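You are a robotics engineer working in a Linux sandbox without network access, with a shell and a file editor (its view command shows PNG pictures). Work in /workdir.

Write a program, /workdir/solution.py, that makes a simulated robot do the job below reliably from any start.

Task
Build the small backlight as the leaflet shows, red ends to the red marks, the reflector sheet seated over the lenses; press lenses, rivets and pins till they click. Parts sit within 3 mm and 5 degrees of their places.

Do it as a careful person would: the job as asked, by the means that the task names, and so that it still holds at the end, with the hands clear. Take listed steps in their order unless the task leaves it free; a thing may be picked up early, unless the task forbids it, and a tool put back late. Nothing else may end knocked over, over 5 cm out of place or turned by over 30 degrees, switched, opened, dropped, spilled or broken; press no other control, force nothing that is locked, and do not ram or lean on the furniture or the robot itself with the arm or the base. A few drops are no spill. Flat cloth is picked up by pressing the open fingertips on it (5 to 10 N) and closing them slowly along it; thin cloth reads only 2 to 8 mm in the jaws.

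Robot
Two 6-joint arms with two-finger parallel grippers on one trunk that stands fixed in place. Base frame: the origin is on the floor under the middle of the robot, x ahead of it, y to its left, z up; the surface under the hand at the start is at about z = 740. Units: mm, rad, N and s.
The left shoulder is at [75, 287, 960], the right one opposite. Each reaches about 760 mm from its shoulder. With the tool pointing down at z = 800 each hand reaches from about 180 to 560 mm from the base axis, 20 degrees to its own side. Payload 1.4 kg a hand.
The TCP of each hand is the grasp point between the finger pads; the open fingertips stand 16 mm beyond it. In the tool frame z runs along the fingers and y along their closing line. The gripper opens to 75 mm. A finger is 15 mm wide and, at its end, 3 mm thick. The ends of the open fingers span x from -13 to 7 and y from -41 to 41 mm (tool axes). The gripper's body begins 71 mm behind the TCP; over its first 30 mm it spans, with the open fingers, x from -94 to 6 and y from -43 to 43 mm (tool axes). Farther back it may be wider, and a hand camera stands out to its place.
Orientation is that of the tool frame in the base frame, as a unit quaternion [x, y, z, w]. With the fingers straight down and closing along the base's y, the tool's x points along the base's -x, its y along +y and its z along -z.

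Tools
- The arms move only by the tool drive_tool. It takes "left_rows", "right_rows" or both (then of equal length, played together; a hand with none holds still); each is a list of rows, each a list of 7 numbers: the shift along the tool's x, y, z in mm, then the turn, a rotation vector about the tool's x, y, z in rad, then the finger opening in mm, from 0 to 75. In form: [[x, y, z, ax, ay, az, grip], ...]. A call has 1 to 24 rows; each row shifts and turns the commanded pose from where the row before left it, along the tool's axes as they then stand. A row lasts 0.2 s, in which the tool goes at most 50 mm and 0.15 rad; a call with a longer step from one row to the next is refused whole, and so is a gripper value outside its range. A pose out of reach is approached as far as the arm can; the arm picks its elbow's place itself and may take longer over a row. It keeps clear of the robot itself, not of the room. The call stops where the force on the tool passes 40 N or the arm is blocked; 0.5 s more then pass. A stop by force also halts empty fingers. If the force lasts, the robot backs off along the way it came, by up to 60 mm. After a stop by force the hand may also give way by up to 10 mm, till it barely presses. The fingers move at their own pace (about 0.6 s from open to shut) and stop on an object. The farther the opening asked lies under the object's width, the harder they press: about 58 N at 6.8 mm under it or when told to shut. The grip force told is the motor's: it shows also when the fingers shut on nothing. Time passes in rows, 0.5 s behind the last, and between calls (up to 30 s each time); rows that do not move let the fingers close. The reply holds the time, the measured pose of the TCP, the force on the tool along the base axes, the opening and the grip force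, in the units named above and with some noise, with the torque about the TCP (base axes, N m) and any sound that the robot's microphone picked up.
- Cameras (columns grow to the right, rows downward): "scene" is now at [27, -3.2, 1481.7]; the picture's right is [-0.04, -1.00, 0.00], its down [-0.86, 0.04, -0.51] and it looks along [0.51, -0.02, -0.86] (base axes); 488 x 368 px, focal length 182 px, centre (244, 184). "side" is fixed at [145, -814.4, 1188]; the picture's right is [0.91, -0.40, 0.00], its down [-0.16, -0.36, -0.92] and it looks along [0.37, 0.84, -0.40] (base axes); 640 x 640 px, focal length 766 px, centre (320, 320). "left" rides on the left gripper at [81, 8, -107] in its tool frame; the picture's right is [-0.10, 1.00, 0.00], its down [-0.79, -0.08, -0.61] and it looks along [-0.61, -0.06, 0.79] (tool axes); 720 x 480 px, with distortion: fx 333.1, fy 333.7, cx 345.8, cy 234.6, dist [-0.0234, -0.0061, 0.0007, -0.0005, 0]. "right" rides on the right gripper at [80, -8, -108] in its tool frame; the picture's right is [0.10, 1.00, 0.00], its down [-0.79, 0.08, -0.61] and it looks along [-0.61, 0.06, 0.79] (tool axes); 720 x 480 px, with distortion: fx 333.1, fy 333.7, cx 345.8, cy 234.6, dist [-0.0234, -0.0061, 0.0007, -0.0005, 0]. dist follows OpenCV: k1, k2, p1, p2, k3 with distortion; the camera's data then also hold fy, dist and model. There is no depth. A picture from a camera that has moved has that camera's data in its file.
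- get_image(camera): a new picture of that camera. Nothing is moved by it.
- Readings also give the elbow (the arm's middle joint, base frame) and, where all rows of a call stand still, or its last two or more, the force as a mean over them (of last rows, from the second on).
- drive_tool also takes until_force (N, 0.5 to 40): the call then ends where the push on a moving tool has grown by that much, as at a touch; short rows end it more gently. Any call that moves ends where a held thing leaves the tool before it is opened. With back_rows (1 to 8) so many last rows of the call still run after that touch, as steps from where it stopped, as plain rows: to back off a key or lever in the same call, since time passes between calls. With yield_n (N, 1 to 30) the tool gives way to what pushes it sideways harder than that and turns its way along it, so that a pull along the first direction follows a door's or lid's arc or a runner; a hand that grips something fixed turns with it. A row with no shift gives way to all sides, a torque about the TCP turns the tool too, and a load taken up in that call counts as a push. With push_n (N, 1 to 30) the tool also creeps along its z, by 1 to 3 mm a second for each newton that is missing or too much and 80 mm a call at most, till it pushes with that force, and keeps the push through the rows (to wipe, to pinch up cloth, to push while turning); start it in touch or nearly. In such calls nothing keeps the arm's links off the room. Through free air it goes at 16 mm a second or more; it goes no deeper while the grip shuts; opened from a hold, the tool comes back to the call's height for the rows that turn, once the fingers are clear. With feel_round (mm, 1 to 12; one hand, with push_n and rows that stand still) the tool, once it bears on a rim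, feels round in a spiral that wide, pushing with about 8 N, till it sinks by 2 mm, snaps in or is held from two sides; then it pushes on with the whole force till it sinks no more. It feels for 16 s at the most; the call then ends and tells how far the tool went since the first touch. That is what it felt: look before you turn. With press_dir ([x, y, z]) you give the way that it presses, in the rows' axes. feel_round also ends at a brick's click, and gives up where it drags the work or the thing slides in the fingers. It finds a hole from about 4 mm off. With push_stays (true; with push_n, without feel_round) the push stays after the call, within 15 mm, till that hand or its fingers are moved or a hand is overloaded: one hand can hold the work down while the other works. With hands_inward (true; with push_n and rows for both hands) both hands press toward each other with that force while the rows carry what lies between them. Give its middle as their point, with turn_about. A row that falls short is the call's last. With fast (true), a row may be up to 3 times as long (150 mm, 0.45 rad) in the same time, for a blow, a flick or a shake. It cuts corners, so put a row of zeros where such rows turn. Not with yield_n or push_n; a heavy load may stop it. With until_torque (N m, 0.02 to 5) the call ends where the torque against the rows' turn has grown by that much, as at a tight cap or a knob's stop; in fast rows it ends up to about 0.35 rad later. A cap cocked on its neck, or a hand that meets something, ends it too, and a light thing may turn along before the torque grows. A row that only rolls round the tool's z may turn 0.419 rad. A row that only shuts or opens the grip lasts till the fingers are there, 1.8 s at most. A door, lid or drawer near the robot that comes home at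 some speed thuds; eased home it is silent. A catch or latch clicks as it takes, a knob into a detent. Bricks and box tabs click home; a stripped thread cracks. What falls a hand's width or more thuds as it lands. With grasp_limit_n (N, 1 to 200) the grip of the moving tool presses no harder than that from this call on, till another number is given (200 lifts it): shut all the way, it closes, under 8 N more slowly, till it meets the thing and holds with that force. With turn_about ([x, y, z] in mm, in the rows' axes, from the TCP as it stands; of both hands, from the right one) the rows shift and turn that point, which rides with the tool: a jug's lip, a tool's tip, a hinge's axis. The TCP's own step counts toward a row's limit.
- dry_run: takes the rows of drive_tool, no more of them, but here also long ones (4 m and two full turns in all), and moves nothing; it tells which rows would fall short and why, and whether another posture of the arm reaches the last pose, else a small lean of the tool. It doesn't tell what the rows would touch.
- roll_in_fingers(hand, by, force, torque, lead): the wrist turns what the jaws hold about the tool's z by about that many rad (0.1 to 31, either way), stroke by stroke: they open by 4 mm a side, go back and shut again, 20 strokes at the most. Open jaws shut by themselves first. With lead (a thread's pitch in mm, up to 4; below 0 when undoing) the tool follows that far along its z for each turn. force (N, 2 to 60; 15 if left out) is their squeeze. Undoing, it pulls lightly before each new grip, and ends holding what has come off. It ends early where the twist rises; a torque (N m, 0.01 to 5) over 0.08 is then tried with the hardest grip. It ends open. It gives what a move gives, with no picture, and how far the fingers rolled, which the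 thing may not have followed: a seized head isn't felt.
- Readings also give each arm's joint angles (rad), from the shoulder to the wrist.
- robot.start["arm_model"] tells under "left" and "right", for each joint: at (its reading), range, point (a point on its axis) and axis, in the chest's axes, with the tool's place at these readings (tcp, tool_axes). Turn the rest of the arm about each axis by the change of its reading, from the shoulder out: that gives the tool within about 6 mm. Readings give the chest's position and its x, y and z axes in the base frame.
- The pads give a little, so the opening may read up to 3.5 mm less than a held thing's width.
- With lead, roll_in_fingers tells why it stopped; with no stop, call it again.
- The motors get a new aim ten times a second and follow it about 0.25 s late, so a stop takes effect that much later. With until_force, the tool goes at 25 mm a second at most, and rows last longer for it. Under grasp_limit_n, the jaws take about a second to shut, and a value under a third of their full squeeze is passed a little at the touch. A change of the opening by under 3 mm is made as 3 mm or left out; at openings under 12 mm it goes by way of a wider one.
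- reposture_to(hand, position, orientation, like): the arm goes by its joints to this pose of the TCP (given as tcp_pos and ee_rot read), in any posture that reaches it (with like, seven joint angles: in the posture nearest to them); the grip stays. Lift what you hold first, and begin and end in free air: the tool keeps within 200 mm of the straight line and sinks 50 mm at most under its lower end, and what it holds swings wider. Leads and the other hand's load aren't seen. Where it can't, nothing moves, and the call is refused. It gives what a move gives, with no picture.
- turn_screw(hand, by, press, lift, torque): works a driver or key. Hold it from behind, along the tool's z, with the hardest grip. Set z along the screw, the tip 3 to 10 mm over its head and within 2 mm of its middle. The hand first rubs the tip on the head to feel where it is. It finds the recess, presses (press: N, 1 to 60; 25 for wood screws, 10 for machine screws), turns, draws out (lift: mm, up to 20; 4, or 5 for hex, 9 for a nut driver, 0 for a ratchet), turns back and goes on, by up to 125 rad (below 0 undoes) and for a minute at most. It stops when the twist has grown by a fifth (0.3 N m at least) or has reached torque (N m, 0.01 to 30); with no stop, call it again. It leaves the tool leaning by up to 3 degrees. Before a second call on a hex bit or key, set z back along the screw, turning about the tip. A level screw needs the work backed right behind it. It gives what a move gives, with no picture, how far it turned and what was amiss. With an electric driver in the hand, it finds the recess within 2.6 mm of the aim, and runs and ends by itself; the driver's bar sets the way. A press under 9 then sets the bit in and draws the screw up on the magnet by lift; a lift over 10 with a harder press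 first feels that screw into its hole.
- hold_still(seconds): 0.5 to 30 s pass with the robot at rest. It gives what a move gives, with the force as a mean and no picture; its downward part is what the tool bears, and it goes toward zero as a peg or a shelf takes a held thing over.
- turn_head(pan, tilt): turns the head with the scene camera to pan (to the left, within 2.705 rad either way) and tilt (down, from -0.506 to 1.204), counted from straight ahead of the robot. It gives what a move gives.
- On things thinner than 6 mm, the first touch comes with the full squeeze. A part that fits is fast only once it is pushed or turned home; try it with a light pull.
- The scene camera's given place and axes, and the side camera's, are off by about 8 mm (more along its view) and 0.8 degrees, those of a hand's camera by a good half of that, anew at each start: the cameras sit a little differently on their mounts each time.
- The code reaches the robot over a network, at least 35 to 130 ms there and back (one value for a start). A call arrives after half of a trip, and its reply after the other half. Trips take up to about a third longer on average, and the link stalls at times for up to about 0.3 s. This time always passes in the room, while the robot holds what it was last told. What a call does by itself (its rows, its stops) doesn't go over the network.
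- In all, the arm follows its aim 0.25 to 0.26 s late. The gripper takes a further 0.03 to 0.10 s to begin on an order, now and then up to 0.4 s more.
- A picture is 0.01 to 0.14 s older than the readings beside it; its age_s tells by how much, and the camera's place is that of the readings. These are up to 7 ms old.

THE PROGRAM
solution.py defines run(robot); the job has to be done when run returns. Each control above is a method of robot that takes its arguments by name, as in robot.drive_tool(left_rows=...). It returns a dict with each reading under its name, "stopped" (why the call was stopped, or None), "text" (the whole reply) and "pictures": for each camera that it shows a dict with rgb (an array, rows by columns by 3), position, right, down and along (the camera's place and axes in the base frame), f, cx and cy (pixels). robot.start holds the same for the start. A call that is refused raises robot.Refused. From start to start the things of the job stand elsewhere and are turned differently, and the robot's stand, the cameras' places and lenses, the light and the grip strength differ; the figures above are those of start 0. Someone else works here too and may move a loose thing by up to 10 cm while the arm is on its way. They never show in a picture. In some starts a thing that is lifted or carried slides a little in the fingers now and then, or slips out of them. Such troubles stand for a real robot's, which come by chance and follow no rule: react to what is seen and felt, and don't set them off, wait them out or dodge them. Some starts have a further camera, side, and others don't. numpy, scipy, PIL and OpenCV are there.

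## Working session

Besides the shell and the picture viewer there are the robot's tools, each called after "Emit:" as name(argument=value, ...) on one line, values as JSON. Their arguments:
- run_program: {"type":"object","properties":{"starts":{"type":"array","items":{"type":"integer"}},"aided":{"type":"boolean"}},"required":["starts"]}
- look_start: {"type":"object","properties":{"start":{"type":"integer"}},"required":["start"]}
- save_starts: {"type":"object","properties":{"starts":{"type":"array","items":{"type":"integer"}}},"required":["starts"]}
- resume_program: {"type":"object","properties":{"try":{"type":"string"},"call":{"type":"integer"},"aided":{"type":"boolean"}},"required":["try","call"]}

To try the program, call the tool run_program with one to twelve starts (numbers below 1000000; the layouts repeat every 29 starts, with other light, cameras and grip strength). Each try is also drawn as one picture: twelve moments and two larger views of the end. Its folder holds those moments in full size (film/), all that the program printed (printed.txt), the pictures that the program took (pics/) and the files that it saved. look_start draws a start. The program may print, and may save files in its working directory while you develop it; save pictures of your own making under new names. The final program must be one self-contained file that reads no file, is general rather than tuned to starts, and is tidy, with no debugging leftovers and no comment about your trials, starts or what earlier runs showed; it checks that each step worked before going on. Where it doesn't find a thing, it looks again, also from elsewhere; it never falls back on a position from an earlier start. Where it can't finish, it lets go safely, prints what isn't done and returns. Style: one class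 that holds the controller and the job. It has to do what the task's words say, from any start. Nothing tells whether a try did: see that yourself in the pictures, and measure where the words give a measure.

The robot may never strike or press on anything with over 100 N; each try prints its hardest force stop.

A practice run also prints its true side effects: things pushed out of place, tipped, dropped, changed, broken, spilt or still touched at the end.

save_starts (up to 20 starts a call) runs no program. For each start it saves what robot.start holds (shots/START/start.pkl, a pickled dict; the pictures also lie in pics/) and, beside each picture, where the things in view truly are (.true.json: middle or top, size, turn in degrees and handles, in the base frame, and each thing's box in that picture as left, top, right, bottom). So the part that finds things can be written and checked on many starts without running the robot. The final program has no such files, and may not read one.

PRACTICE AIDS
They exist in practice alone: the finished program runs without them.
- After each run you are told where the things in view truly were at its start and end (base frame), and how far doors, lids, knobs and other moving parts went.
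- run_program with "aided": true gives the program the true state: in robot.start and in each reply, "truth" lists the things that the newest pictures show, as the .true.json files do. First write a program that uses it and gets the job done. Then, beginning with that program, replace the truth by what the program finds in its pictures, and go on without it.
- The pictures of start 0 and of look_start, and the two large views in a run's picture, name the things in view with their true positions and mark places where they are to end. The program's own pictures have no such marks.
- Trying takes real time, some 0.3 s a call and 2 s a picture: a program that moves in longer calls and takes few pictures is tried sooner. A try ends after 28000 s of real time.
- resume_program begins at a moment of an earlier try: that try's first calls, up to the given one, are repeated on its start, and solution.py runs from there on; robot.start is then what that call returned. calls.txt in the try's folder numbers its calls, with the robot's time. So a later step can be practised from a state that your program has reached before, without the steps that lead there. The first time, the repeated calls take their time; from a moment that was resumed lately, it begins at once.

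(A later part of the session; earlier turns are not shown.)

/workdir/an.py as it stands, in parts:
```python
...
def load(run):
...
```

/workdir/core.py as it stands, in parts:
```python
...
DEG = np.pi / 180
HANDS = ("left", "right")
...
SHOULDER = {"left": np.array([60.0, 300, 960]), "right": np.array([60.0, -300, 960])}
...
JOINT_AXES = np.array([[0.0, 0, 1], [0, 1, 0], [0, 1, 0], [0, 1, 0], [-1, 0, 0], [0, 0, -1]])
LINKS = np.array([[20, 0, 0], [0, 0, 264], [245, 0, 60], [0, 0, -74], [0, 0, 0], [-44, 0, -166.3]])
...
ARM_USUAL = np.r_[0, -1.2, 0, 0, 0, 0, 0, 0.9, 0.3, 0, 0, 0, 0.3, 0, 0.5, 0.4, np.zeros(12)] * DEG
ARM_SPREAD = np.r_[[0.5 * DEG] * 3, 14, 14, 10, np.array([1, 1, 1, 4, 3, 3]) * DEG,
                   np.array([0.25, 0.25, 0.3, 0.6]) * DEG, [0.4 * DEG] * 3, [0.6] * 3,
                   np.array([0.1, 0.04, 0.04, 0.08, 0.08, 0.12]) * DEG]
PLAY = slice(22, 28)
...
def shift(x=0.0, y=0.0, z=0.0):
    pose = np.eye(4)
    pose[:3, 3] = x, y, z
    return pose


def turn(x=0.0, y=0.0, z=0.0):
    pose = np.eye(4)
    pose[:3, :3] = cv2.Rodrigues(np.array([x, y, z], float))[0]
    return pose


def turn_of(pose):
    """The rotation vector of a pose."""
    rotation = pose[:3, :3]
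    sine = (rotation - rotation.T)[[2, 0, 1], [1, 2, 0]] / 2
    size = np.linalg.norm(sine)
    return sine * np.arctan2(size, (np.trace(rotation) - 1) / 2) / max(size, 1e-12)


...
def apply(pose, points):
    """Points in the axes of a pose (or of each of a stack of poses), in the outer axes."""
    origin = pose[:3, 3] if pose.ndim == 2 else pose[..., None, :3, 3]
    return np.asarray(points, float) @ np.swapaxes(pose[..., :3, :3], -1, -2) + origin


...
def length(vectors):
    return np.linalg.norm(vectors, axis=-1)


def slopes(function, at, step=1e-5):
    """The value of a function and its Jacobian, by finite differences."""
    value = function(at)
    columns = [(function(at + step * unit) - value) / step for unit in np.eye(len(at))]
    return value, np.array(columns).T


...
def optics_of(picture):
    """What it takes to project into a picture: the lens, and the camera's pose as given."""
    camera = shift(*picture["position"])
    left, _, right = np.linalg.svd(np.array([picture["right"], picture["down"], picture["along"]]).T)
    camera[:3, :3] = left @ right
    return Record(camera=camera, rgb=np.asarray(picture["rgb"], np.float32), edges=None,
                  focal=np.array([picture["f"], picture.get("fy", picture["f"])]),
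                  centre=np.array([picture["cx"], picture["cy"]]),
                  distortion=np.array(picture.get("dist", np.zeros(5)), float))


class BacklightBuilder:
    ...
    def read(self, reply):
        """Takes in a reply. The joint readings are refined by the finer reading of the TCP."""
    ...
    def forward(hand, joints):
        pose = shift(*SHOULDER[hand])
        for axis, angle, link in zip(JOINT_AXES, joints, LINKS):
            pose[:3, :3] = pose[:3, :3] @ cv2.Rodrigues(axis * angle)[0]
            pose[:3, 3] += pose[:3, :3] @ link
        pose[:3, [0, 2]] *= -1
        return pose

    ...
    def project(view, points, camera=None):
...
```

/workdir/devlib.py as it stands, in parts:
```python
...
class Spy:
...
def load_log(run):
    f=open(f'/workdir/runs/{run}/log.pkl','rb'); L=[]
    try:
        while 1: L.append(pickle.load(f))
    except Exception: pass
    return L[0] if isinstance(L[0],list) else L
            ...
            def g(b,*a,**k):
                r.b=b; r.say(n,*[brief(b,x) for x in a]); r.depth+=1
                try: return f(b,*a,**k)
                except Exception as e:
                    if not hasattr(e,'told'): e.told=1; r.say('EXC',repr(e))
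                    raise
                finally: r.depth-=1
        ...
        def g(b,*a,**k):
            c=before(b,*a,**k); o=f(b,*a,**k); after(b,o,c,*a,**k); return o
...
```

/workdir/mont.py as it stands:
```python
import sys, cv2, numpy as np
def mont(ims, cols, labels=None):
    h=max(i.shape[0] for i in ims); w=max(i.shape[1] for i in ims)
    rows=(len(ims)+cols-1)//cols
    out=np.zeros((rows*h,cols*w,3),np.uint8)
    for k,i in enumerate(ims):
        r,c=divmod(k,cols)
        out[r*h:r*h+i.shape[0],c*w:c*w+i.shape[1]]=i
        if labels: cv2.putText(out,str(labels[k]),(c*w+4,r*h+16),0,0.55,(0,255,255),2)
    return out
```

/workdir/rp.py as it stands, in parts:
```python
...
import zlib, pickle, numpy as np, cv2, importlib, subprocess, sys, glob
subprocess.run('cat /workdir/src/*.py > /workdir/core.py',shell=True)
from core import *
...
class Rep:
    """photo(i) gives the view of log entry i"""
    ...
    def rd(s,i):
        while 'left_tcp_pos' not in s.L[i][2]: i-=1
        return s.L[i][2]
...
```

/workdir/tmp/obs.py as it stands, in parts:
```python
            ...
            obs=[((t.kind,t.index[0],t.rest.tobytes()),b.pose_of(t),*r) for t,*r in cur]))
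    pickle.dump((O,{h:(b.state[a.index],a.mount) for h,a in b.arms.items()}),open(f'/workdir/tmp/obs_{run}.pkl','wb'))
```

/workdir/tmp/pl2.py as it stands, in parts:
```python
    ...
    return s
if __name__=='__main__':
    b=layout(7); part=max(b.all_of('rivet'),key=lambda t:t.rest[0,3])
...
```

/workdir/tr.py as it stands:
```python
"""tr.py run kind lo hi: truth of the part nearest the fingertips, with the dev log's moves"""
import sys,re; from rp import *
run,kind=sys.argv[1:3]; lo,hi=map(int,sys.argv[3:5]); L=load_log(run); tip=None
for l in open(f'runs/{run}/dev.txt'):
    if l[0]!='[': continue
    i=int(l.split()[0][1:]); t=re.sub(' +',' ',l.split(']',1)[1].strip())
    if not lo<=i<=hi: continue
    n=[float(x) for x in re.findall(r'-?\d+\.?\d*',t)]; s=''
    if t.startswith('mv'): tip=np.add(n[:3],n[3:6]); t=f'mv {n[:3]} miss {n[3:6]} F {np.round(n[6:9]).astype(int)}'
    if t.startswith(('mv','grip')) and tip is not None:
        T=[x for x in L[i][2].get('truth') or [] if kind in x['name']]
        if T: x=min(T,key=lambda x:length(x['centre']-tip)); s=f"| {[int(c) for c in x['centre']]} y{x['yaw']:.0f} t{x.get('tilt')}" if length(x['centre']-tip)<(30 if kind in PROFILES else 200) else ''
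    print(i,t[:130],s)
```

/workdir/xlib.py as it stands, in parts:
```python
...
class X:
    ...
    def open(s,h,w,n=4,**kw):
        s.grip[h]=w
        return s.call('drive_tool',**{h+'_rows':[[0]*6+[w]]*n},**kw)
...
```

```bash
cd /workdir && cat > tmp/ml.py <<'E'
import sys,os; sys.path.insert(0,'/workdir')
from rp import *
B=BacklightBuilder
def terms(q):
    u,f,h=np.cumsum(q[1:4]); s,c=np.sin,np.cos
    T=[(f'off{j+1}',j,1) for j in range(6)]+[('2su',1,s(u)),('3cf',2,c(f)),('4sh',3,-s(h)),('5s5',4,-s(q[4]))]
    T+=[('2cf',1,c(f)),('2sf',1,s(f)),('2sh',1,-s(h)),('2cu',1,c(u)),('3sf',2,s(f)),('3sh',2,-s(h)),('4ch',3,c(h))]
    T+=[(f'k{j+1}',j,q[j]) for j in range(6)]+[(f'qq{j+1}',j,q[j]**2) for j in range(6)]
    T+=[(f'h{j+1}{w}',j,g(2*q[j])) for j in range(6) for w,g in (('s',s),('c',c))]
    return T
NAMES=['fx','fy','fz','bx','by','bz','trx','try','trz','tx','ty','tz']+[t[0] for t in terms(np.zeros(6))]+[f'L{j+1}{a}' for j in range(5) for a in 'xyz']+[f'A{j+1}{a}' for j in range(5) for a in 'xyz']
NT=len(terms(np.zeros(6))); P=len(NAMES); NAMES+=['foc','k1d']
def cam(hand,q,p,mount,dq=0):
    e=np.zeros(6)
    for (n,j,v),k in zip(terms(q),p[12:]): e[j]+=k*v
    T=shift(*(SHOULDER[hand]+p[3:6]))@turn(*p[:3]); L=np.r_[p[12+NT:27+NT],0,0,0].reshape(6,3); A=np.r_[p[27+NT:],0,0,0].reshape(6,3)
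    for ax,a,l,m in zip(JOINT_AXES,q+e+dq,LINKS+L,A): T=T@turn(*ax*a)@shift(*l)@turn(*m)
    T[:3,[0,2]]*=-1
    return T@shift(*p[9:12])@turn(*p[6:9])@mount
def prep(run):
    O,S=pickle.load(open(f'/workdir/tmp/obs_{run}.pkl','rb')); ref={}; cnt={}
    for o in O:
        for k,pose,*_ in o['obs']: ref[k]=pose
    keys=list(ref); p0={}
    for h,(s,m) in S.items(): p0[h]=np.zeros(P); p0[h][:22]=np.r_[s[:6],s[16:22],s[6:16]]
    out=[]
    for o in O:
        if not o['obs']: continue
        h=o['hand']; m=S[h][1]; C=cam(h,o['q'],p0[h],m); v=Record(**o); Ci=inverse(C)
        six=lambda T:np.r_[T[:3,3],turn_of(T)]
        G=slopes(lambda p:six(Ci@cam(h,o['q'],p,m)),p0[h])[1]; Q=slopes(lambda d:six(Ci@cam(h,o['q'],p0[h],m,d)),np.zeros(6))[1]
        n=8+6*len(o['obs']); H=np.zeros((n+1,n+1)); idx=[]
        for a,(k,_,pts,px,noise,nor,l) in enumerate(o['obs']):
            def f(x):
                v.focal=o['focal']*(1+x[6]); v.distortion=o['distortion']+[x[7],0,0,0,0]; R=ref[k]
                d=B.project(v,apply(shift(*R[:3,3]+x[8:11])@turn(*x[11:])@shift(*-R[:3,3])@R,pts),C@shift(*x[:3])@turn(*x[3:6]))-px
                return d.ravel() if nor is None else (d*nor).sum(1)
            r,J=slopes(f,np.zeros(14)); N=np.diag(np.repeat(noise**2*(1+(l/2/noise)**2),2 if nor is None else 1))+(0 if nor is None else 4)
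            M=np.c_[J,-r]; ii=np.r_[:8,8+6*a:14+6*a,n]; H[np.ix_(ii,ii)]+=M.T@np.linalg.solve(N,M); idx+=list(2*(P+2)+6*keys.index(k)+np.arange(6))
        out.append((h,G,Q,H,idx,o['i']))
    return out,keys,p0
def get(run):
    f=f'/workdir/tmp/prep_{run}.pkl'
    if not os.path.exists(f): pickle.dump(prep(run),open(f,'wb'))
    return pickle.load(open(f,'rb'))
def assemble(D,play):
    out,keys,p0=D; n=2*(P+2)+6*len(keys); HH=np.zeros((n+1,n+1)); ld=0
    for h,G,Q,H,idx,i in out:
        U=Q*play; K=np.eye(6)+U.T@H[:6,:6]@U; W=H[:,:6]@U; H=H-W@np.linalg.solve(K,W.T); ld+=np.linalg.slogdet(K)[1]
        T=block_diag(G,np.eye(len(H)-6)); ii=np.r_[np.arange(P+2)+(P+2)*HANDS.index(h),idx,n]; HH[np.ix_(ii,ii)]+=T.T@H@T
    t=np.arange(2*P+4,n); s=np.tile([5,5,.3,.001,.001,.02],len(keys)); a=np.r_[:2*P+4,n]
    K=HH[np.ix_(t,t)]*s*s[:,None]+np.eye(len(t)); W=HH[np.ix_(a,t)]*s
    return HH[np.ix_(a,a)]-W@np.linalg.solve(K,W.T),ld+np.linalg.slogdet(K)[1],np.r_[p0['left'],0,0,p0['right'],0,0]
def nll(A,mu,sd,full=False):
    H,ld,p0=A; m=np.tile(mu,2)-p0; s=np.tile(sd,2); g=H[:-1,-1]-H[:-1,:-1]@m; c=H[-1,-1]-2*m@H[:-1,-1]+m@H[:-1,:-1]@m
    K=H[:-1,:-1]*s*s[:,None]+np.eye(len(s)); x=np.linalg.solve(K,g*s)
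    if full: return (np.tile(mu,2)+s*x).reshape(2,-1),(s*np.sqrt(np.diag(inverse(K)))).reshape(2,-1)
    return .5*(c-x@(g*s)+ld+np.linalg.slogdet(K)[1])
unit=np.array([1 if n[0] in 'bL' or n in('tx','ty','tz') else .01 if n in('foc','k1d') else DEG for n in NAMES])
mu=np.zeros(P+2); sd=np.zeros(P+2); mu[:22]=np.r_[ARM_USUAL[:6],ARM_USUAL[16:22],ARM_USUAL[6:16]]; sd[:22]=np.r_[ARM_SPREAD[:6],ARM_SPREAD[16:22],ARM_SPREAD[6:16]]
RUNS='022_start104 022_start100 020_start98 015_start45 022_start89 022_start96 020_start101 021_start127'.split()
if __name__=='__main__':
    DD=[get(r) for r in RUNS]; AA=[assemble(D,ARM_SPREAD[PLAY]) for D in DD]
    base=np.array([nll(A,mu,sd) for A in AA]); print(base)
    for it in range(9):
        res=[]
        for k,n in enumerate(NAMES):
            s=sd.copy(); s[k]=max(3*s[k],.7*unit[k]); res.append((sum(nll(A,mu,s) for A in AA)-base.sum(),n,s))
        res.sort(key=lambda r:r[0]); sd=res[0][2]; new=np.array([nll(A,mu,sd) for A in AA]); print([(r[1],round(r[0])) for r in res[:6]],(new-base).round()); base=new
E
time python3 tmp/ml.py
```

```text
[2814.57 2470.38 1902.48 2233.74 1914.4  2689.21 2570.27 1203.09]
[('L2z', -173), ('k3', -153), ('h3s', -118), ('foc', -88), ('L5x', -68), ('L4x', -68)] [-114.   -4.   -2.    1.    1.  -58.    1.    1.]
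[('2cf', -62), ('foc', -47), ('2sf', -45), ('qq3', -35), ('h3c', -25), ('3sf', -20)] [-39.  -4.  -1.  -6.   1. -12.  -2.   1.]
[('foc', -48), ('L5x', -22), ('L4x', -22), ('A4y', -20), ('L3x', -14), ('L1x', -11)] [-15.  -8.   3.  -7.  -4. -17.  -3.   1.]
[('L5x', -24), ('L4x', -24), ('A4y', -23), ('L3x', -11), ('L1x', -10), ('L3z', -4)] [-14.  -2.  -1.  -3.  -1.  -4.   1.  -0.]
[('L1x', -5), ('L3x', -4), ('L5z', -3), ('L3z', -2), ('L1z', 0), ('A3y', 0)] [-5.  1. -1. -1.  1.  0.  0.  0.]
[('L5z', -3), ('L3z', 0), ('L3x', 0), ('L1z', 0), ('A3y', 0), ('tz', 0)] [-1. -1.  0. -1. -0. -1.  0. -0.]
[('L3z', 0), ('L3x', 0), ('L1z', 0), ('A3y', 0), ('A5z', 0), ('L2x', 0)] [-0.  0.  0. -0.  0. -0. -0.  0.]
[('L1z', 0), ('A3y', 0), ('A5z', 0), ('L2x', 0), ('A4x', 0), ('A5x', 0)] [0. 0. 0. 0. 0. 0. 0. 0.]
[('A3y', 0), ('A5z', 0), ('L1z', 0), ('L2x', 0), ('A5x', 0), ('A4x', 0)] [-0.  0.  0.  0.  0. -0.  0.  0.]
real	0m37.372s
user	0m40.742s
sys	0m0.072s
```

```bash
cd /workdir && cat > tmp/ml2.py <<'E'
from ml import *
DD=[get(r) for r in RUNS]; AA=[assemble(D,ARM_SPREAD[PLAY]) for D in DD]
def mk(**k):
    s=sd.copy()
    for n,v in k.items(): i=NAMES.index(n.strip('_')); s[i]=v*unit[i]
    return s
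base=np.array([nll(A,mu,sd) for A in AA])
def show(s,names=None):
    d=np.array([nll(A,mu,s) for A in AA])-base; print(d.round(),d.sum().round())
    if names:
        ii=[NAMES.index(n) for n in names.split()]; print(names)
        for r,A in zip(RUNS,AA):
            m,e=nll(A,mu,s,True)
            for k in range(2): print(r[-3:],' '.join(f'{a:5.2f}({b:.2f})' for a,b in zip((m[k]/unit)[ii],(e[k]/unit)[ii])))
if __name__=='__main__':
    show(mk(L2z=3,L3x=3,L3z=1,L4z=1,L5x=1,_2cf=.5,foc=.3,k3=.7,k2=.7),'L2z L3x L4z L5x 2su 2cf 3cf 4sh k2 k3 foc tz')
    show(mk(L2z=3,L3x=3,L3z=1,L4z=1,L5x=1,_2cf=.5,foc=.3))
    show(mk(L5x=1,_2cf=.5,foc=.3,k3=.7,k2=.7,_3cf=1,_2su=1))
E
python3 tmp/ml2.py
```

```text
[-198.   -9.    7.   -8.    8.  -85.    6.   12.] -265.0
L2z L3x L4z L5x 2su 2cf 3cf 4sh k2 k3 foc tz
104 -5.24(0.63) -0.70(0.42) -0.15(0.36) -0.58(0.24) -0.00(0.17)  1.95(0.19) -0.43(0.19)  0.95(0.07)  0.95(0.18)  0.70(0.14)  0.20(0.04) -0.97(0.29)
104  0.50(1.08)  0.09(0.69)  0.72(0.60) -0.40(0.49)  0.31(0.23)  0.11(0.29)  0.02(0.23)  0.61(0.14) -0.15(0.31) -0.16(0.23)  0.20(0.08) -0.39(0.49)
100  0.63(0.80) -0.21(0.50)  1.01(0.51) -1.00(0.41)  0.19(0.21)  0.34(0.25) -0.30(0.19)  0.50(0.08) -0.12(0.23) -0.18(0.19)  0.23(0.05) -0.67(0.40)
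100 -0.90(0.74)  0.44(0.55)  0.25(0.43) -0.25(0.33)  0.20(0.21)  0.25(0.24)  0.06(0.20)  0.66(0.09)  0.03(0.21) -0.04(0.18)  0.04(0.06) -0.36(0.34)
t98  1.07(0.75)  0.33(0.49) -0.07(0.42) -0.91(0.34)  0.39(0.20)  0.36(0.24) -0.11(0.21)  0.68(0.09) -0.38(0.22) -0.11(0.17)  0.08(0.04) -0.57(0.35)
t98  0.56(1.07) -0.62(0.87)  0.18(0.65) -0.45(0.59)  0.25(0.23)  0.11(0.36) -0.02(0.23)  0.50(0.14) -0.06(0.27) -0.02(0.23)  0.04(0.09) -0.41(0.49)
t45  0.38(0.59)  0.93(0.43) -0.26(0.41) -0.88(0.25)  0.36(0.21)  0.35(0.17)  0.00(0.16)  0.67(0.08) -0.21(0.20) -0.12(0.14)  0.11(0.04) -1.18(0.34)
t45  0.42(0.71)  0.53(0.49)  0.53(0.46) -0.29(0.33)  0.39(0.18)  0.37(0.24) -0.05(0.21)  0.61(0.10) -0.09(0.19) -0.04(0.17)  0.20(0.04) -0.59(0.40)
t89  0.82(0.93) -0.26(0.65)  0.19(0.57) -0.44(0.54)  0.29(0.23)  0.25(0.30)  0.02(0.21)  0.68(0.14) -0.05(0.25)  0.00(0.21)  0.18(0.05) -0.23(0.40)
t89  0.42(0.60)  0.38(0.49)  0.30(0.37) -0.54(0.26)  0.25(0.18)  0.15(0.19)  0.16(0.20)  0.69(0.08) -0.06(0.16) -0.05(0.15)  0.13(0.05) -0.85(0.31)
t96 -1.73(0.60) -0.10(0.40)  0.43(0.38) -0.42(0.21) -0.14(0.18)  0.78(0.20) -0.14(0.17)  0.64(0.07)  0.54(0.18)  0.07(0.14)  0.21(0.04) -0.75(0.29)
t96  0.14(0.52) -0.19(0.47)  0.15(0.48) -0.41(0.33)  0.27(0.16)  0.28(0.20)  0.07(0.19)  0.81(0.08)  0.01(0.16)  0.07(0.12)  0.08(0.06) -0.88(0.40)
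101  0.01(0.70)  0.81(0.52)  0.46(0.42) -0.20(0.30)  0.33(0.19)  0.54(0.23) -0.03(0.21)  0.69(0.08) -0.11(0.19)  0.02(0.16)  0.14(0.04)  0.06(0.35)
101  1.44(0.69) -0.08(0.48)  0.49(0.44) -0.47(0.28)  0.40(0.19) -0.02(0.24)  0.03(0.21)  0.73(0.09) -0.33(0.20) -0.20(0.16)  0.13(0.06) -0.21(0.41)
127  0.30(0.69)  0.59(0.56)  0.68(0.63) -0.15(0.47)  0.27(0.22)  0.23(0.31) -0.02(0.21)  0.54(0.14)  0.04(0.22) -0.02(0.16)  0.16(0.06) -0.24(0.52)
127  0.35(0.81)  0.33(0.68)  0.48(0.54) -0.65(0.30)  0.29(0.21)  0.24(0.27)  0.02(0.21)  0.69(0.10) -0.05(0.22) -0.03(0.19)  0.00(0.10) -0.57(0.45)
[-188.  -14.    3.  -13.    3.  -85.    2.    7.] -285.0
[-158.  -11.    5.   -6.    5.  -86.    5.   10.] -235.0
```

```bash
cd /workdir && cat > tmp/ml3.py <<'E'
from ml import *
for run in ('022_start104','022_start96'):
    out,keys,p0=get(run); O={o['i']:o for o in pickle.load(open(f'/workdir/tmp/obs_{run}.pkl','rb'))[0]}; L=load_log(run)
    out=[o for o in out if o[0]=='left' or o[5]<100]
    for it in range(1):
        full=nll(assemble((out,keys,p0),ARM_SPREAD[PLAY]),mu,sd); res=[]
        for k,o in enumerate(out):
            if o[0]=='left':
                h,G,Q,H,idx,i=o; res.append((full-nll(assemble((out[:k]+[(h,G,Q*10,H,idx,i)]+out[k+1:],keys,p0),ARM_SPREAD[PLAY]),mu,sd),i))
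        for d,i in sorted(res)[::-1][:12]: print(run,i,round(d),np.degrees(O[i]['q']).round(),L[i-1][2].get('left_mean force'),[ob[0][0] for ob in O[i]['obs']])
E
time python3 tmp/ml3.py
```

```text
022_start104 466 65 [-74.  74. -66. -67. -15. -15.] [-1.77, 3.69, -0.28] ['rivet', 'pin', 'pin', 'rivet']
022_start104 422 1 [ 19.  20.  43. -85.  53.  -7.] [1.07, 0.43, -1.22] ['pan']
022_start104 582 1 [-13.  59. -28. -32.  -3.  45.] [3.78, -0.85, -0.59] ['pan', 'sheet']
022_start104 608 1 [  9.   1.  29. -48.  11.  37.] [1.8, 0.07, 0.03] ['pan', 'sheet']
022_start104 52 0 [-38.  50. -26. -49.  -8. -32.] [-1.93, 1.92, -0.16] ['pan', 'board', 'strip', 'strip', 'rivet']
022_start104 554 -1 [-13.  57. -26. -34.  -2.  46.] [1.71, -0.96, -0.29] ['pan', 'sheet']
022_start104 604 -2 [  2.   7.  31. -60.   2.   1.] [1.77, 0.01, 0.03] ['pan', 'sheet']
022_start104 397 -2 [-19.  -5.  33. -44.   8.  32.] [0.61, -0.23, 0.62] ['pan']
022_start104 431 -3 [-19.  19.  18. -58.   2.  -1.] [-1.36, -0.24, -0.34] ['pan', 'sheet', 'pin']
022_start104 401 -3 [ -11.   30.   46. -104.  -47.   16.] [-0.45, -0.13, 1.62] ['sheet']
022_start104 606 -4 [  5.  24.  15. -50.  -1. -40.] [-2.93, -0.49, -0.11] ['pan', 'sheet']
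022_start104 680 -4 [  3.  29.  19. -60.   2.  -6.] [2.15, -0.07, -0.3] ['pan', 'sheet']
022_start96 94 0 [ 15. -21.  36. -25.  -1.   0.] [0.46, 0.06, 0.55] ['pan', 'sheet']
022_start96 183 -1 [ 48.  52. -37. -21.  -9. -34.] [-0.8, -0.7, -0.28] ['sheet']
022_start96 129 -2 [ 58.  -7.  26. -28.  -2.  -3.] [1.06, 1.51, 0.54] ['sheet']
022_start96 90 -2 [-17.  60. -36. -47.  21.  32.] [-5.14, 0.79, 0.47] ['rivet']
022_start96 139 -3 [-17.  60. -36. -47.  21.  32.] [-3.01, 0.05, 0.56] ['rivet']
022_start96 165 -4 [-21.  -7.  43. -30.   1. -23.] [1.52, -1.24, 0.21] ['pan', 'sheet']
022_start96 526 -4 [ 76.  53.  -1. -50.  52.   8.] [-0.69, -0.25, 1.17] ['sheet']
022_start96 96 -4 [  5.  55. -22. -61.  23.  31.] [-1.42, -0.12, 0.59] ['rivet']
022_start96 141 -4 [-28.  60. -35. -49. -18. -28.] [1.99, -0.98, 0.31] ['pan', 'rivet', 'rivet', 'pin']
022_start96 92 -4 [-28.  60. -35. -49. -19. -28.] [0.33, -0.22, 0.17] ['pan', 'rivet', 'rivet', 'pin']
022_start96 121 -4 [ 11.  -2.  22. -29.   0.   1.] [2.08, -0.18, 0.93] ['pan', 'sheet']
022_start96 492 -5 [-60.  61. -27. -70.   1.   1.] [-2.55, 4.31, 1.01] ['lens', 'pin']
real	0m6.239s
user	0m11.744s
sys	0m0.219s
```

```bash
cd /workdir && cat > tmp/a7.py <<'E'
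from rp import *
for run in ('022_start104','022_start96'):
    R=Rep(run); b=R.b; M={h:b.arms[h].mount for h in HANDS}; res=[]
    for i in R.pics:
        h=R.L[i][1]['camera']; p=dict(R.L[i][2]['pictures'][h]); p['rgb']=np.zeros(3); b.read(R.rd(i))
        D=inverse(b.forward(h,b.arms[h].joints)@M[h])@optics_of(p).camera
        res.append((length(D[:3,3]),i,h,np.degrees(length(turn_of(D))),p.get('age_s'),np.degrees(b.arms[h].joints)))
    print(np.median([r[0] for r in res]))
    for r in sorted(res,key=lambda r:-r[0])[:5]: print(r)
E
PYTHONPATH=$PYTHONPATH:. python3 tmp/a7.py; sed -n 1,400p runs/022_start104/calls.txt | head -0; grep -n "^46[4-6]" runs/022_start104/calls.txt | cut -c1-300
```

```text
0.6541825434786368
(np.float64(1.195955911576611), 473, 'left', np.float64(0.018481902225341018), 0.037, array([-18.47,  18.25,  31.82, -95.85, -34.9 , -36.11]))
(np.float64(1.1898234071678249), 417, 'left', np.float64(0.029573690664808427), 0.048, array([ 64.63,  66.54, -30.83, -24.11,  51.09,  36.78]))
(np.float64(1.173506661737191), 489, 'left', np.float64(0.01763724388839956), 0.043, array([ -19.  ,   31.7 ,   38.06, -116.32,  -36.1 ,  -36.62]))
(np.float64(1.173042681001177), 415, 'left', np.float64(0.08208370581044269), 0.024, array([ 65.33,  62.74, -33.42, -17.48,  50.79,  36.8 ]))
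(np.float64(1.1267965907448372), 177, 'left', np.float64(0.08550228624335197), 0.03, array([-61.  ,  56.66, -31.38, -65.32,   2.1 ,  -1.09]))
0.40723740326307245
(np.float64(1.3486012602342212), 183, 'left', np.float64(0.13780027144348853), 0.017, array([ 48.36,  51.91, -37.21, -21.23,  -9.1 , -33.7 ]))
(np.float64(1.240178300739658), 816, 'left', np.float64(0.12519837103751336), 0.013, array([ 35.96,  30.38,  -2.24, -34.06,  -9.  , -34.61]))
(np.float64(1.2088289708191582), 899, 'left', np.float64(0.2893686190142621), 0.014, array([ 28.06,  31.99, -14.88, -35.6 ,  -0.6 ,   0.18]))
(np.float64(0.978441844466578), 656, 'left', np.float64(0.1320479457762906), 0.016, array([ -26.13,   23.08,   34.23,  -42.31,    4.98, -113.62]))
(np.float64(0.9575568597656406), 768, 'left', np.float64(0.0709224760593372), 0.018, array([ -5.81,  54.33, -20.34, -62.29, -22.41, -28.19]))
464:464 705.2 s drive_tool
465:465 709.8 s drive_tool
466:466 709.9 s get_image
```

```bash
cd /workdir && cat > tmp/ml4.py <<'E'
from ml import *
import ml
def solve(D,play):
    out,keys,p0=D; n=2*(P+2)+6*len(keys); HH=np.zeros((n+1,n+1)); Ts=[]
    for h,G,Q,H,idx,i in out:
        U=Q*play; K=np.eye(6)+U.T@H[:6,:6]@U; W=H[:,:6]@U; H2=H-W@np.linalg.solve(K,W.T)
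        T=block_diag(G,np.eye(len(H)-6)); ii=np.r_[np.arange(P+2)+(P+2)*HANDS.index(h),idx,n]; HH[np.ix_(ii,ii)]+=T.T@H2@T; Ts.append((T,ii,K,W))
    s=np.r_[sd,sd,np.tile([5,5,.3,.001,.001,.02],len(keys))]; m=np.r_[np.tile(mu,2)-np.r_[p0['left'],0,0,p0['right'],0,0],np.zeros(6*len(keys))]
    x=m+s*np.linalg.solve(HH[:-1,:-1]*s*s[:,None]+np.eye(n),s*(HH[:-1,-1]-HH[:-1,:-1]@m))
    return [np.linalg.solve(K,-W.T@T@np.r_[x,-1][ii])*play/DEG for T,ii,K,W in Ts]
for run in sys.argv[1:]:
    D=get(run); O={o['i']:o for o in pickle.load(open(f'/workdir/tmp/obs_{run}.pkl','rb'))[0]}
    E=solve(D,ARM_SPREAD[PLAY]*[2,6,6,3,2,2]); r=[(length(e*[3,4,3,1,1,.5]),o[5],e) for e,o in zip(E,D[0]) if o[0]=='left']
    for d,i,e in sorted(sorted(r,key=lambda r:-r[0])[:14],key=lambda r:r[1]): print(i,np.degrees(O[i]['q']).round(),e,[ob[0][0][:2] for ob in O[i]['obs']])
    print()
E
python3 tmp/ml4.py 022_start104 022_start96; python3 -c "
import pickle
s=pickle.load(open('/workdir/shots/0/start.pkl','rb')); print([j['range'] for j in s['arm_model']['left']['joints']] if 'joints' in s['arm_model']['left'] else s['arm_model']['left'])"
```

```text
52 [-38.  50. -26. -49.  -8. -32.] [ 0.19 -0.19  0.32 -0.13  0.09  0.13] ['pa', 'bo', 'st', 'st', 'ri']
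105 [-68.  51. -22. -65.   3.   1.] [ 0.04  0.25 -0.21  0.04  0.08  0.1 ] ['bo', 'le', 'le', 'le', 'le', 'le', 'le', 'ri', 'ri', 'pi', 'ri']
107 [-68.  53. -20. -70.   3.   1.] [ 0.31  0.2  -0.13  0.06  0.1   0.11] ['le', 'le', 'le', 'le', 'le', 'le', 'ri', 'pi', 'ri']
210 [-70.  55. -28. -71.   2.  -1.] [ 0.07  0.25 -0.09 -0.03  0.07  0.15] ['bo', 'le', 'le', 'le', 'le', 'le', 'ri', 'pi', 'pi', 'ri']
212 [-70.  58. -25. -77.   2.  -1.] [ 0.26  0.22 -0.08  0.03  0.08  0.08] ['le', 'le', 'le', 'le', 'le', 'ri', 'pi', 'pi', 'ri']
401 [ -11.   30.   46. -104.  -47.   16.] [-0.19 -0.18  0.11  0.05 -0.06 -0.22] ['sh']
466 [-74.  74. -66. -67. -15. -15.] [-0.11 -0.08  0.52  0.84 -0.48  0.11] ['ri', 'pi', 'pi', 'ri']
582 [-13.  59. -28. -32.  -3.  45.] [-0.02 -0.05  0.38 -0.1  -0.01 -0.05] ['pa', 'sh']
606 [  5.  24.  15. -50.  -1. -40.] [-0.24 -0.11 -0.15  0.18  0.02 -0.15] ['pa', 'sh']
627 [-12.  52. -24. -33.  -0.  46.] [-0.07 -0.14  0.31 -0.18  0.02 -0.08] ['pa', 'sh']
629 [-12.  54. -20. -38.  -0.  47.] [-0.16 -0.16  0.24 -0.03  0.08 -0.11] ['pa', 'sh']
642 [-11.  53. -18. -40.   0.  47.] [-0.12 -0.11  0.28 -0.12 -0.09 -0.05] ['pa', 'sh']
667 [-12.  53. -19. -40.   1.  47.] [ 0.05 -0.16  0.32 -0.15 -0.07 -0.09] ['pa', 'sh']
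680 [  3.  29.  19. -60.   2.  -6.] [-0.28  0.13 -0.13  0.04  0.02 -0.15] ['pa', 'sh']

92 [-28.  60. -35. -49. -19. -28.] [ 0.2  -0.1   0.24  0.03  0.17 -0.02] ['pa', 'ri', 'ri', 'pi']
121 [ 11.  -2.  22. -29.   0.   1.] [-0.04  0.1  -0.17 -0.14  0.05  0.08] ['pa', 'sh']
141 [-28.  60. -35. -49. -18. -28.] [ 0.21 -0.1   0.23  0.05  0.17  0.02] ['pa', 'ri', 'ri', 'pi']
165 [-21.  -7.  43. -30.   1. -23.] [ 0.1   0.14 -0.13 -0.14  0.13  0.09] ['pa', 'sh']
183 [ 48.  52. -37. -21.  -9. -34.] [-0.04  0.11  0.17  0.15  0.01  0.01] ['sh']
203 [ 52.  64. -50. -22.  48.  73.] [ 0.03 -0.01  0.25  0.11  0.07  0.03] ['sh']
263 [-30.  43.  -4. -49.   1.   4.] [ 0.21 -0.06  0.   -0.01 -0.01  0.1 ] ['pa', 'st', 'le', 'le', 'le', 'ri']
265 [-30.  46.  -2. -54.   1.   3.] [ 0.24 -0.04 -0.04  0.07  0.01  0.06] ['pa', 'st', 'le', 'le', 'le', 'ri', 'ri']
290 [-23.  29.  25. -76.   0.   1.] [ 0.19  0.06 -0.14  0.12 -0.01 -0.02] ['pa', 'st', 'st']
388 [-67.  58. -24. -61.   3.   4.] [ 0.06  0.18 -0.03 -0.1   0.01  0.08] ['le', 'le', 'le', 'le', 'ri', 'ri']
506 [ -3.  39.  13. -53.   0.   0.] [-0.19 -0.09  0.01  0.12 -0.11 -0.01] ['pa', 'sh', 'st', 'le', 'ri', 'pi']
526 [ 76.  53.  -1. -50.  52.   8.] [-0.05  0.08  0.21 -0.03  0.06 -0.1 ] ['sh']
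648 [ -26.   29.   36.  -50.    5. -114.] [ 0.22  0.   -0.09 -0.1   0.06  0.02] ['sh', 'ri']
656 [ -26.   23.   34.  -42.    5. -114.] [ 0.18  0.1  -0.16 -0.17  0.06 -0.05] ['sh']

{'at': [0.72623, 0.21066, 0.0, 1.51826, 1.41773, 1.57638, 0.72414], 'range': [[-2.58309, 3.01942], [-1.53589, 2.05949], [0.0, 0.0], [0.03491, 3.05433], [-1.53589, 1.53589], [0.03491, 3.10669], [-2.05949, 2.05949]], 'point': [[60.0, 300.0, -40.9], [74.9, 286.7, 0.0], [74.9, 286.7, 0.0], [116.2, 250.0, 258.2], [304.2, 83.1, 278.8], [333.5, 57.1, 204.6], [303.9, 83.6, 169.5]], 'axis': [[0.0, 0.0, -1.0], [0.6641, 0.7477, 0.0], [0.0, 0.0, 0.0], [0.6641, 0.7477, 0.0], [0.6641, 0.7477, 0.0], [0.7477, -0.6641, -0.0051], [0.0, -0.0076, 1.0]], 'slides': [False, False, False, False, False, False, False], 'tcp': [259.9, 84.7, 38.5], 'tool_axes': [[-1.0, 0.0022, 0.0], [0.0022, 1.0, 0.0076], [0.0, 0.0076, -1.0]]}
```

```bash
cd /workdir && python3 tr.py 022_start104 rivet 524 536 | cut -c1-200;  python3 tr.py 022_start104 rivet 576 640 | cut -c1-200 | awk 'NR%2==0 || /look|load|pick|let_go/'
```

```text
524 mv [425.2, 309.3, 756.9] miss [0.9, 0.3, 0.6] F [-1  0  1] | [423, 308, 755] y-7 t1
525 mv [425.2, 309.3, 752.4] miss [0.3, -0.1, -0.4] F [0 0 2] | [422, 308, 750] y-7 t1
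526 mv [425.2, 309.3, 750.4] miss [0.7, 0.0, 0.7] F [-2 -1  2] | [423, 308, 749] y-7 t1
526 let_go left [425. 309. 740.] None 
527 grip (23,) 23.2 [425.1 309.3 750.8] | [423, 308, 749] y-7 t0
528 mv [425.3, 309.4, 785.8] miss [-0.6, -0.6, -0.6] F [ 1  0 -2] 
528 pick left rivet#27[425. 309. 740.]y0t0 cost0.8 lean4 -> (70.0, 59.0, 3.5) 
530 look left ('rivet', True) pan#9:7/0.23/d1.3 sheet#10:16/0.46/d0.5 rivet#27:72/0.37/d2.4 
531 mv [422.7, 308.5, 753.8] miss [-0.9, 0.2, 0.4] F [0 0 1] | [423, 308, 749] y-7 t0
532 look left ('rivet', True) pan#9:6/0.21/d1.1 sheet#10:11/0.55/d0.4 rivet#27:61/0.69/d0.7 
533 mv [422.9, 308.7, 750.7] miss [-0.6, 0.2, -0.0] F [-2  0  1] | [423, 308, 749] y-7 t0
534 grip (0, 50) 12.5 [423.5 308.9 750.2] | [423, 307, 749] y-7 t0
535 mv [423.5, 308.9, 790.2] miss [0.2, 0.1, -1.6] F [ 0  0 -1] | [424, 307, 786] y-7 t0
535 deliver left rivet#27[423.9 309. 777.2]y-0t0 cost0.9 lean4 -> (70.0, 59.0, 3.5) 
577 mv [516.1, 244.9, 754.1] miss [-2.4, 0.9, -1.7] F [ 0 -3 29] | [514, 244, 760] y-85 t5
579 mv [515.6, 245.1, 768.1] miss [-0.5, 0.7, -1.8] F [ 1  0 -2] | [513, 245, 765] y-85 t4
581 mv [515.6, 245.1, 768.1] miss [-0.2, -0.7, 0.3] F [ 4 -1 -1] | [513, 244, 767] y-84 t4
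582 look left pan#9:6/0.22/d0.9 sheet#10:12/0.34/d0.1 
582 load w 12.5 [-1.16 -0.07 1.45 -0.26 -6.41 0.11] rivet#27:28/0.23/d0.7 
584 mv [516.0, 244.8, 764.5] miss [-0.5, -0.1, -0.7] F [-4  1  1] | [513, 245, 763] y-84 t6
586 mv [516.0, 244.8, 754.5] miss [0.0, 1.4, 5.3] F [ 1 -1  6] | [513, 245, 761] y-85 t7
588 mv [516.0, 244.8, 754.5] miss [-0.3, 1.2, 1.7] F [ 0 -3 21] | [513, 245, 761] y-85 t8
590 mv [516.0, 244.8, 754.5] miss [-2.0, 1.7, -1.0] F [ 4 -5 27] | [513, 245, 761] y-85 t8
592 mv [516.0, 244.8, 754.5] miss [-0.3, 2.1, 5.4] F [-6  0  5] | [513, 245, 761] y-85 t7
593 deliver left rivet#27[515.7 246.6 781.1]y-78t1 cost11.0 lean11 -> [423. 309. 740.] 
595 look left pan#9:7/0.18/d2.5 sheet#10:15/0.40/d0.3 
595 load w 12.5 [-1.59 -0.27 1.72 -0.2 -6.1 0.13] rivet#27:34/0.20/d0.5 
597 mv [421.6, 308.8, 753.8] miss [-0.7, -0.0, 0.0] F [0 0 1] | [420, 307, 753] y-6 t6
598 let_go left [423. 309. 740.] None 
600 mv [422.2, 309.1, 787.0] miss [-0.1, -0.2, -1.4] F [ 1  0 -2] 
600 pick left rivet#27[423. 309. 740.]y0t0 cost1.0 lean0 -> (70.0, 59.0, 3.5) 
602 look left ('rivet', False) pan#9:7/0.32/d0.6 sheet#10:15/0.47/d0.3 
604 look left ('rivet', False) pan#9:10/0.26/d2.2 sheet#10:14/0.32/d0.3 
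606 look left ('rivet', False) pan#9:6/0.34/d1.5 sheet#10:8/0.54/d0.7 
608 look left ('rivet', False) pan#9:8/0.24/d1.9 sheet#10:13/0.32/d0.1 
608 withdraw 
608 take_stock 
612 look left ('pan', True) sheet#10:15/0.18/d1.2 pin#28:61/0.39/d0.4 pan#9:10/0.44/d0.1 
612 search ['rivet'] 
616 look left pan#9:8/0.15/d0.6 sheet#10:20/0.18/d0.2 pin#28:61/0.51/d0.3 
618 look left pan#9:5/0.16/d0.8 sheet#10:9/0.64/d0.4 
618 + rivet#30[447.6 309.7 740. ]y0t0 
618 pick left rivet#30[448.1 311.6 740. ]y1t0 cost0.8 lean4 -> (70.0, 59.0, 3.5) 
620 look left ('rivet', True) rivet#30:61/0.51/d3.3 rivet#30:69/0.42/d2.0 pan#9:4/0.10/d1.3 sheet#10:12/0.19/d0.5 rivet#30:72/0.78/d1. 
622 look left ('rivet', True) pan#9:4/0.17/d0.8 sheet#10:10/0.37/d0.6 rivet#30:62/1.05/d2.0 
624 grip (0, 50) 12.5 [446.8 310.5 748.9] | [452, 311, 749] y-177 t180
625 deliver left rivet#30[447.2 311.4 775.5]y1t0 cost1.2 lean4 -> (70.0, 59.0, 3.5) 
627 look left ('pan', True) sheet#10:17/0.31/d1.3 pan#9:8/0.44/d0.3 
627 load w 12.5 [-2.33 0.39 -0.03 0. 0.77 -0.02] rivet#30:28/1.27/d2.2 
629 look left pan#9:7/0.26/d1.5 sheet#10:14/0.37/d0.1 
629 load w 12.5 [-2.81 0.89 0.89 0.03 1.65 -0.13] rivet#30:25/0.57/d1.1 
629 press_home left 
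631 mv [513.0, 245.1, 768.0] miss [-0.4, -0.0, -0.7] F [0 0 0] | [514, 240, 768] y104 t178
633 mv [513.0, 245.1, 759.0] miss [0.6, -0.1, 1.0] F [-1  1  2] | [516, 240, 761] y104 t178
635 mv [513.0, 245.1, 754.0] miss [0.2, 0.4, 3.3] F [-1 -1 16] | [516, 240, 761] y104 t179
637 mv [513.0, 245.1, 754.0] miss [-0.3, 0.7, 1.3] F [-1 -3 23] | [516, 240, 761] y104 t179
639 mv [512.5, 245.8, 768.0] miss [0.5, 0.7, -1.2] F [ 2  0 -1] | [515, 241, 767] y104 t179
```

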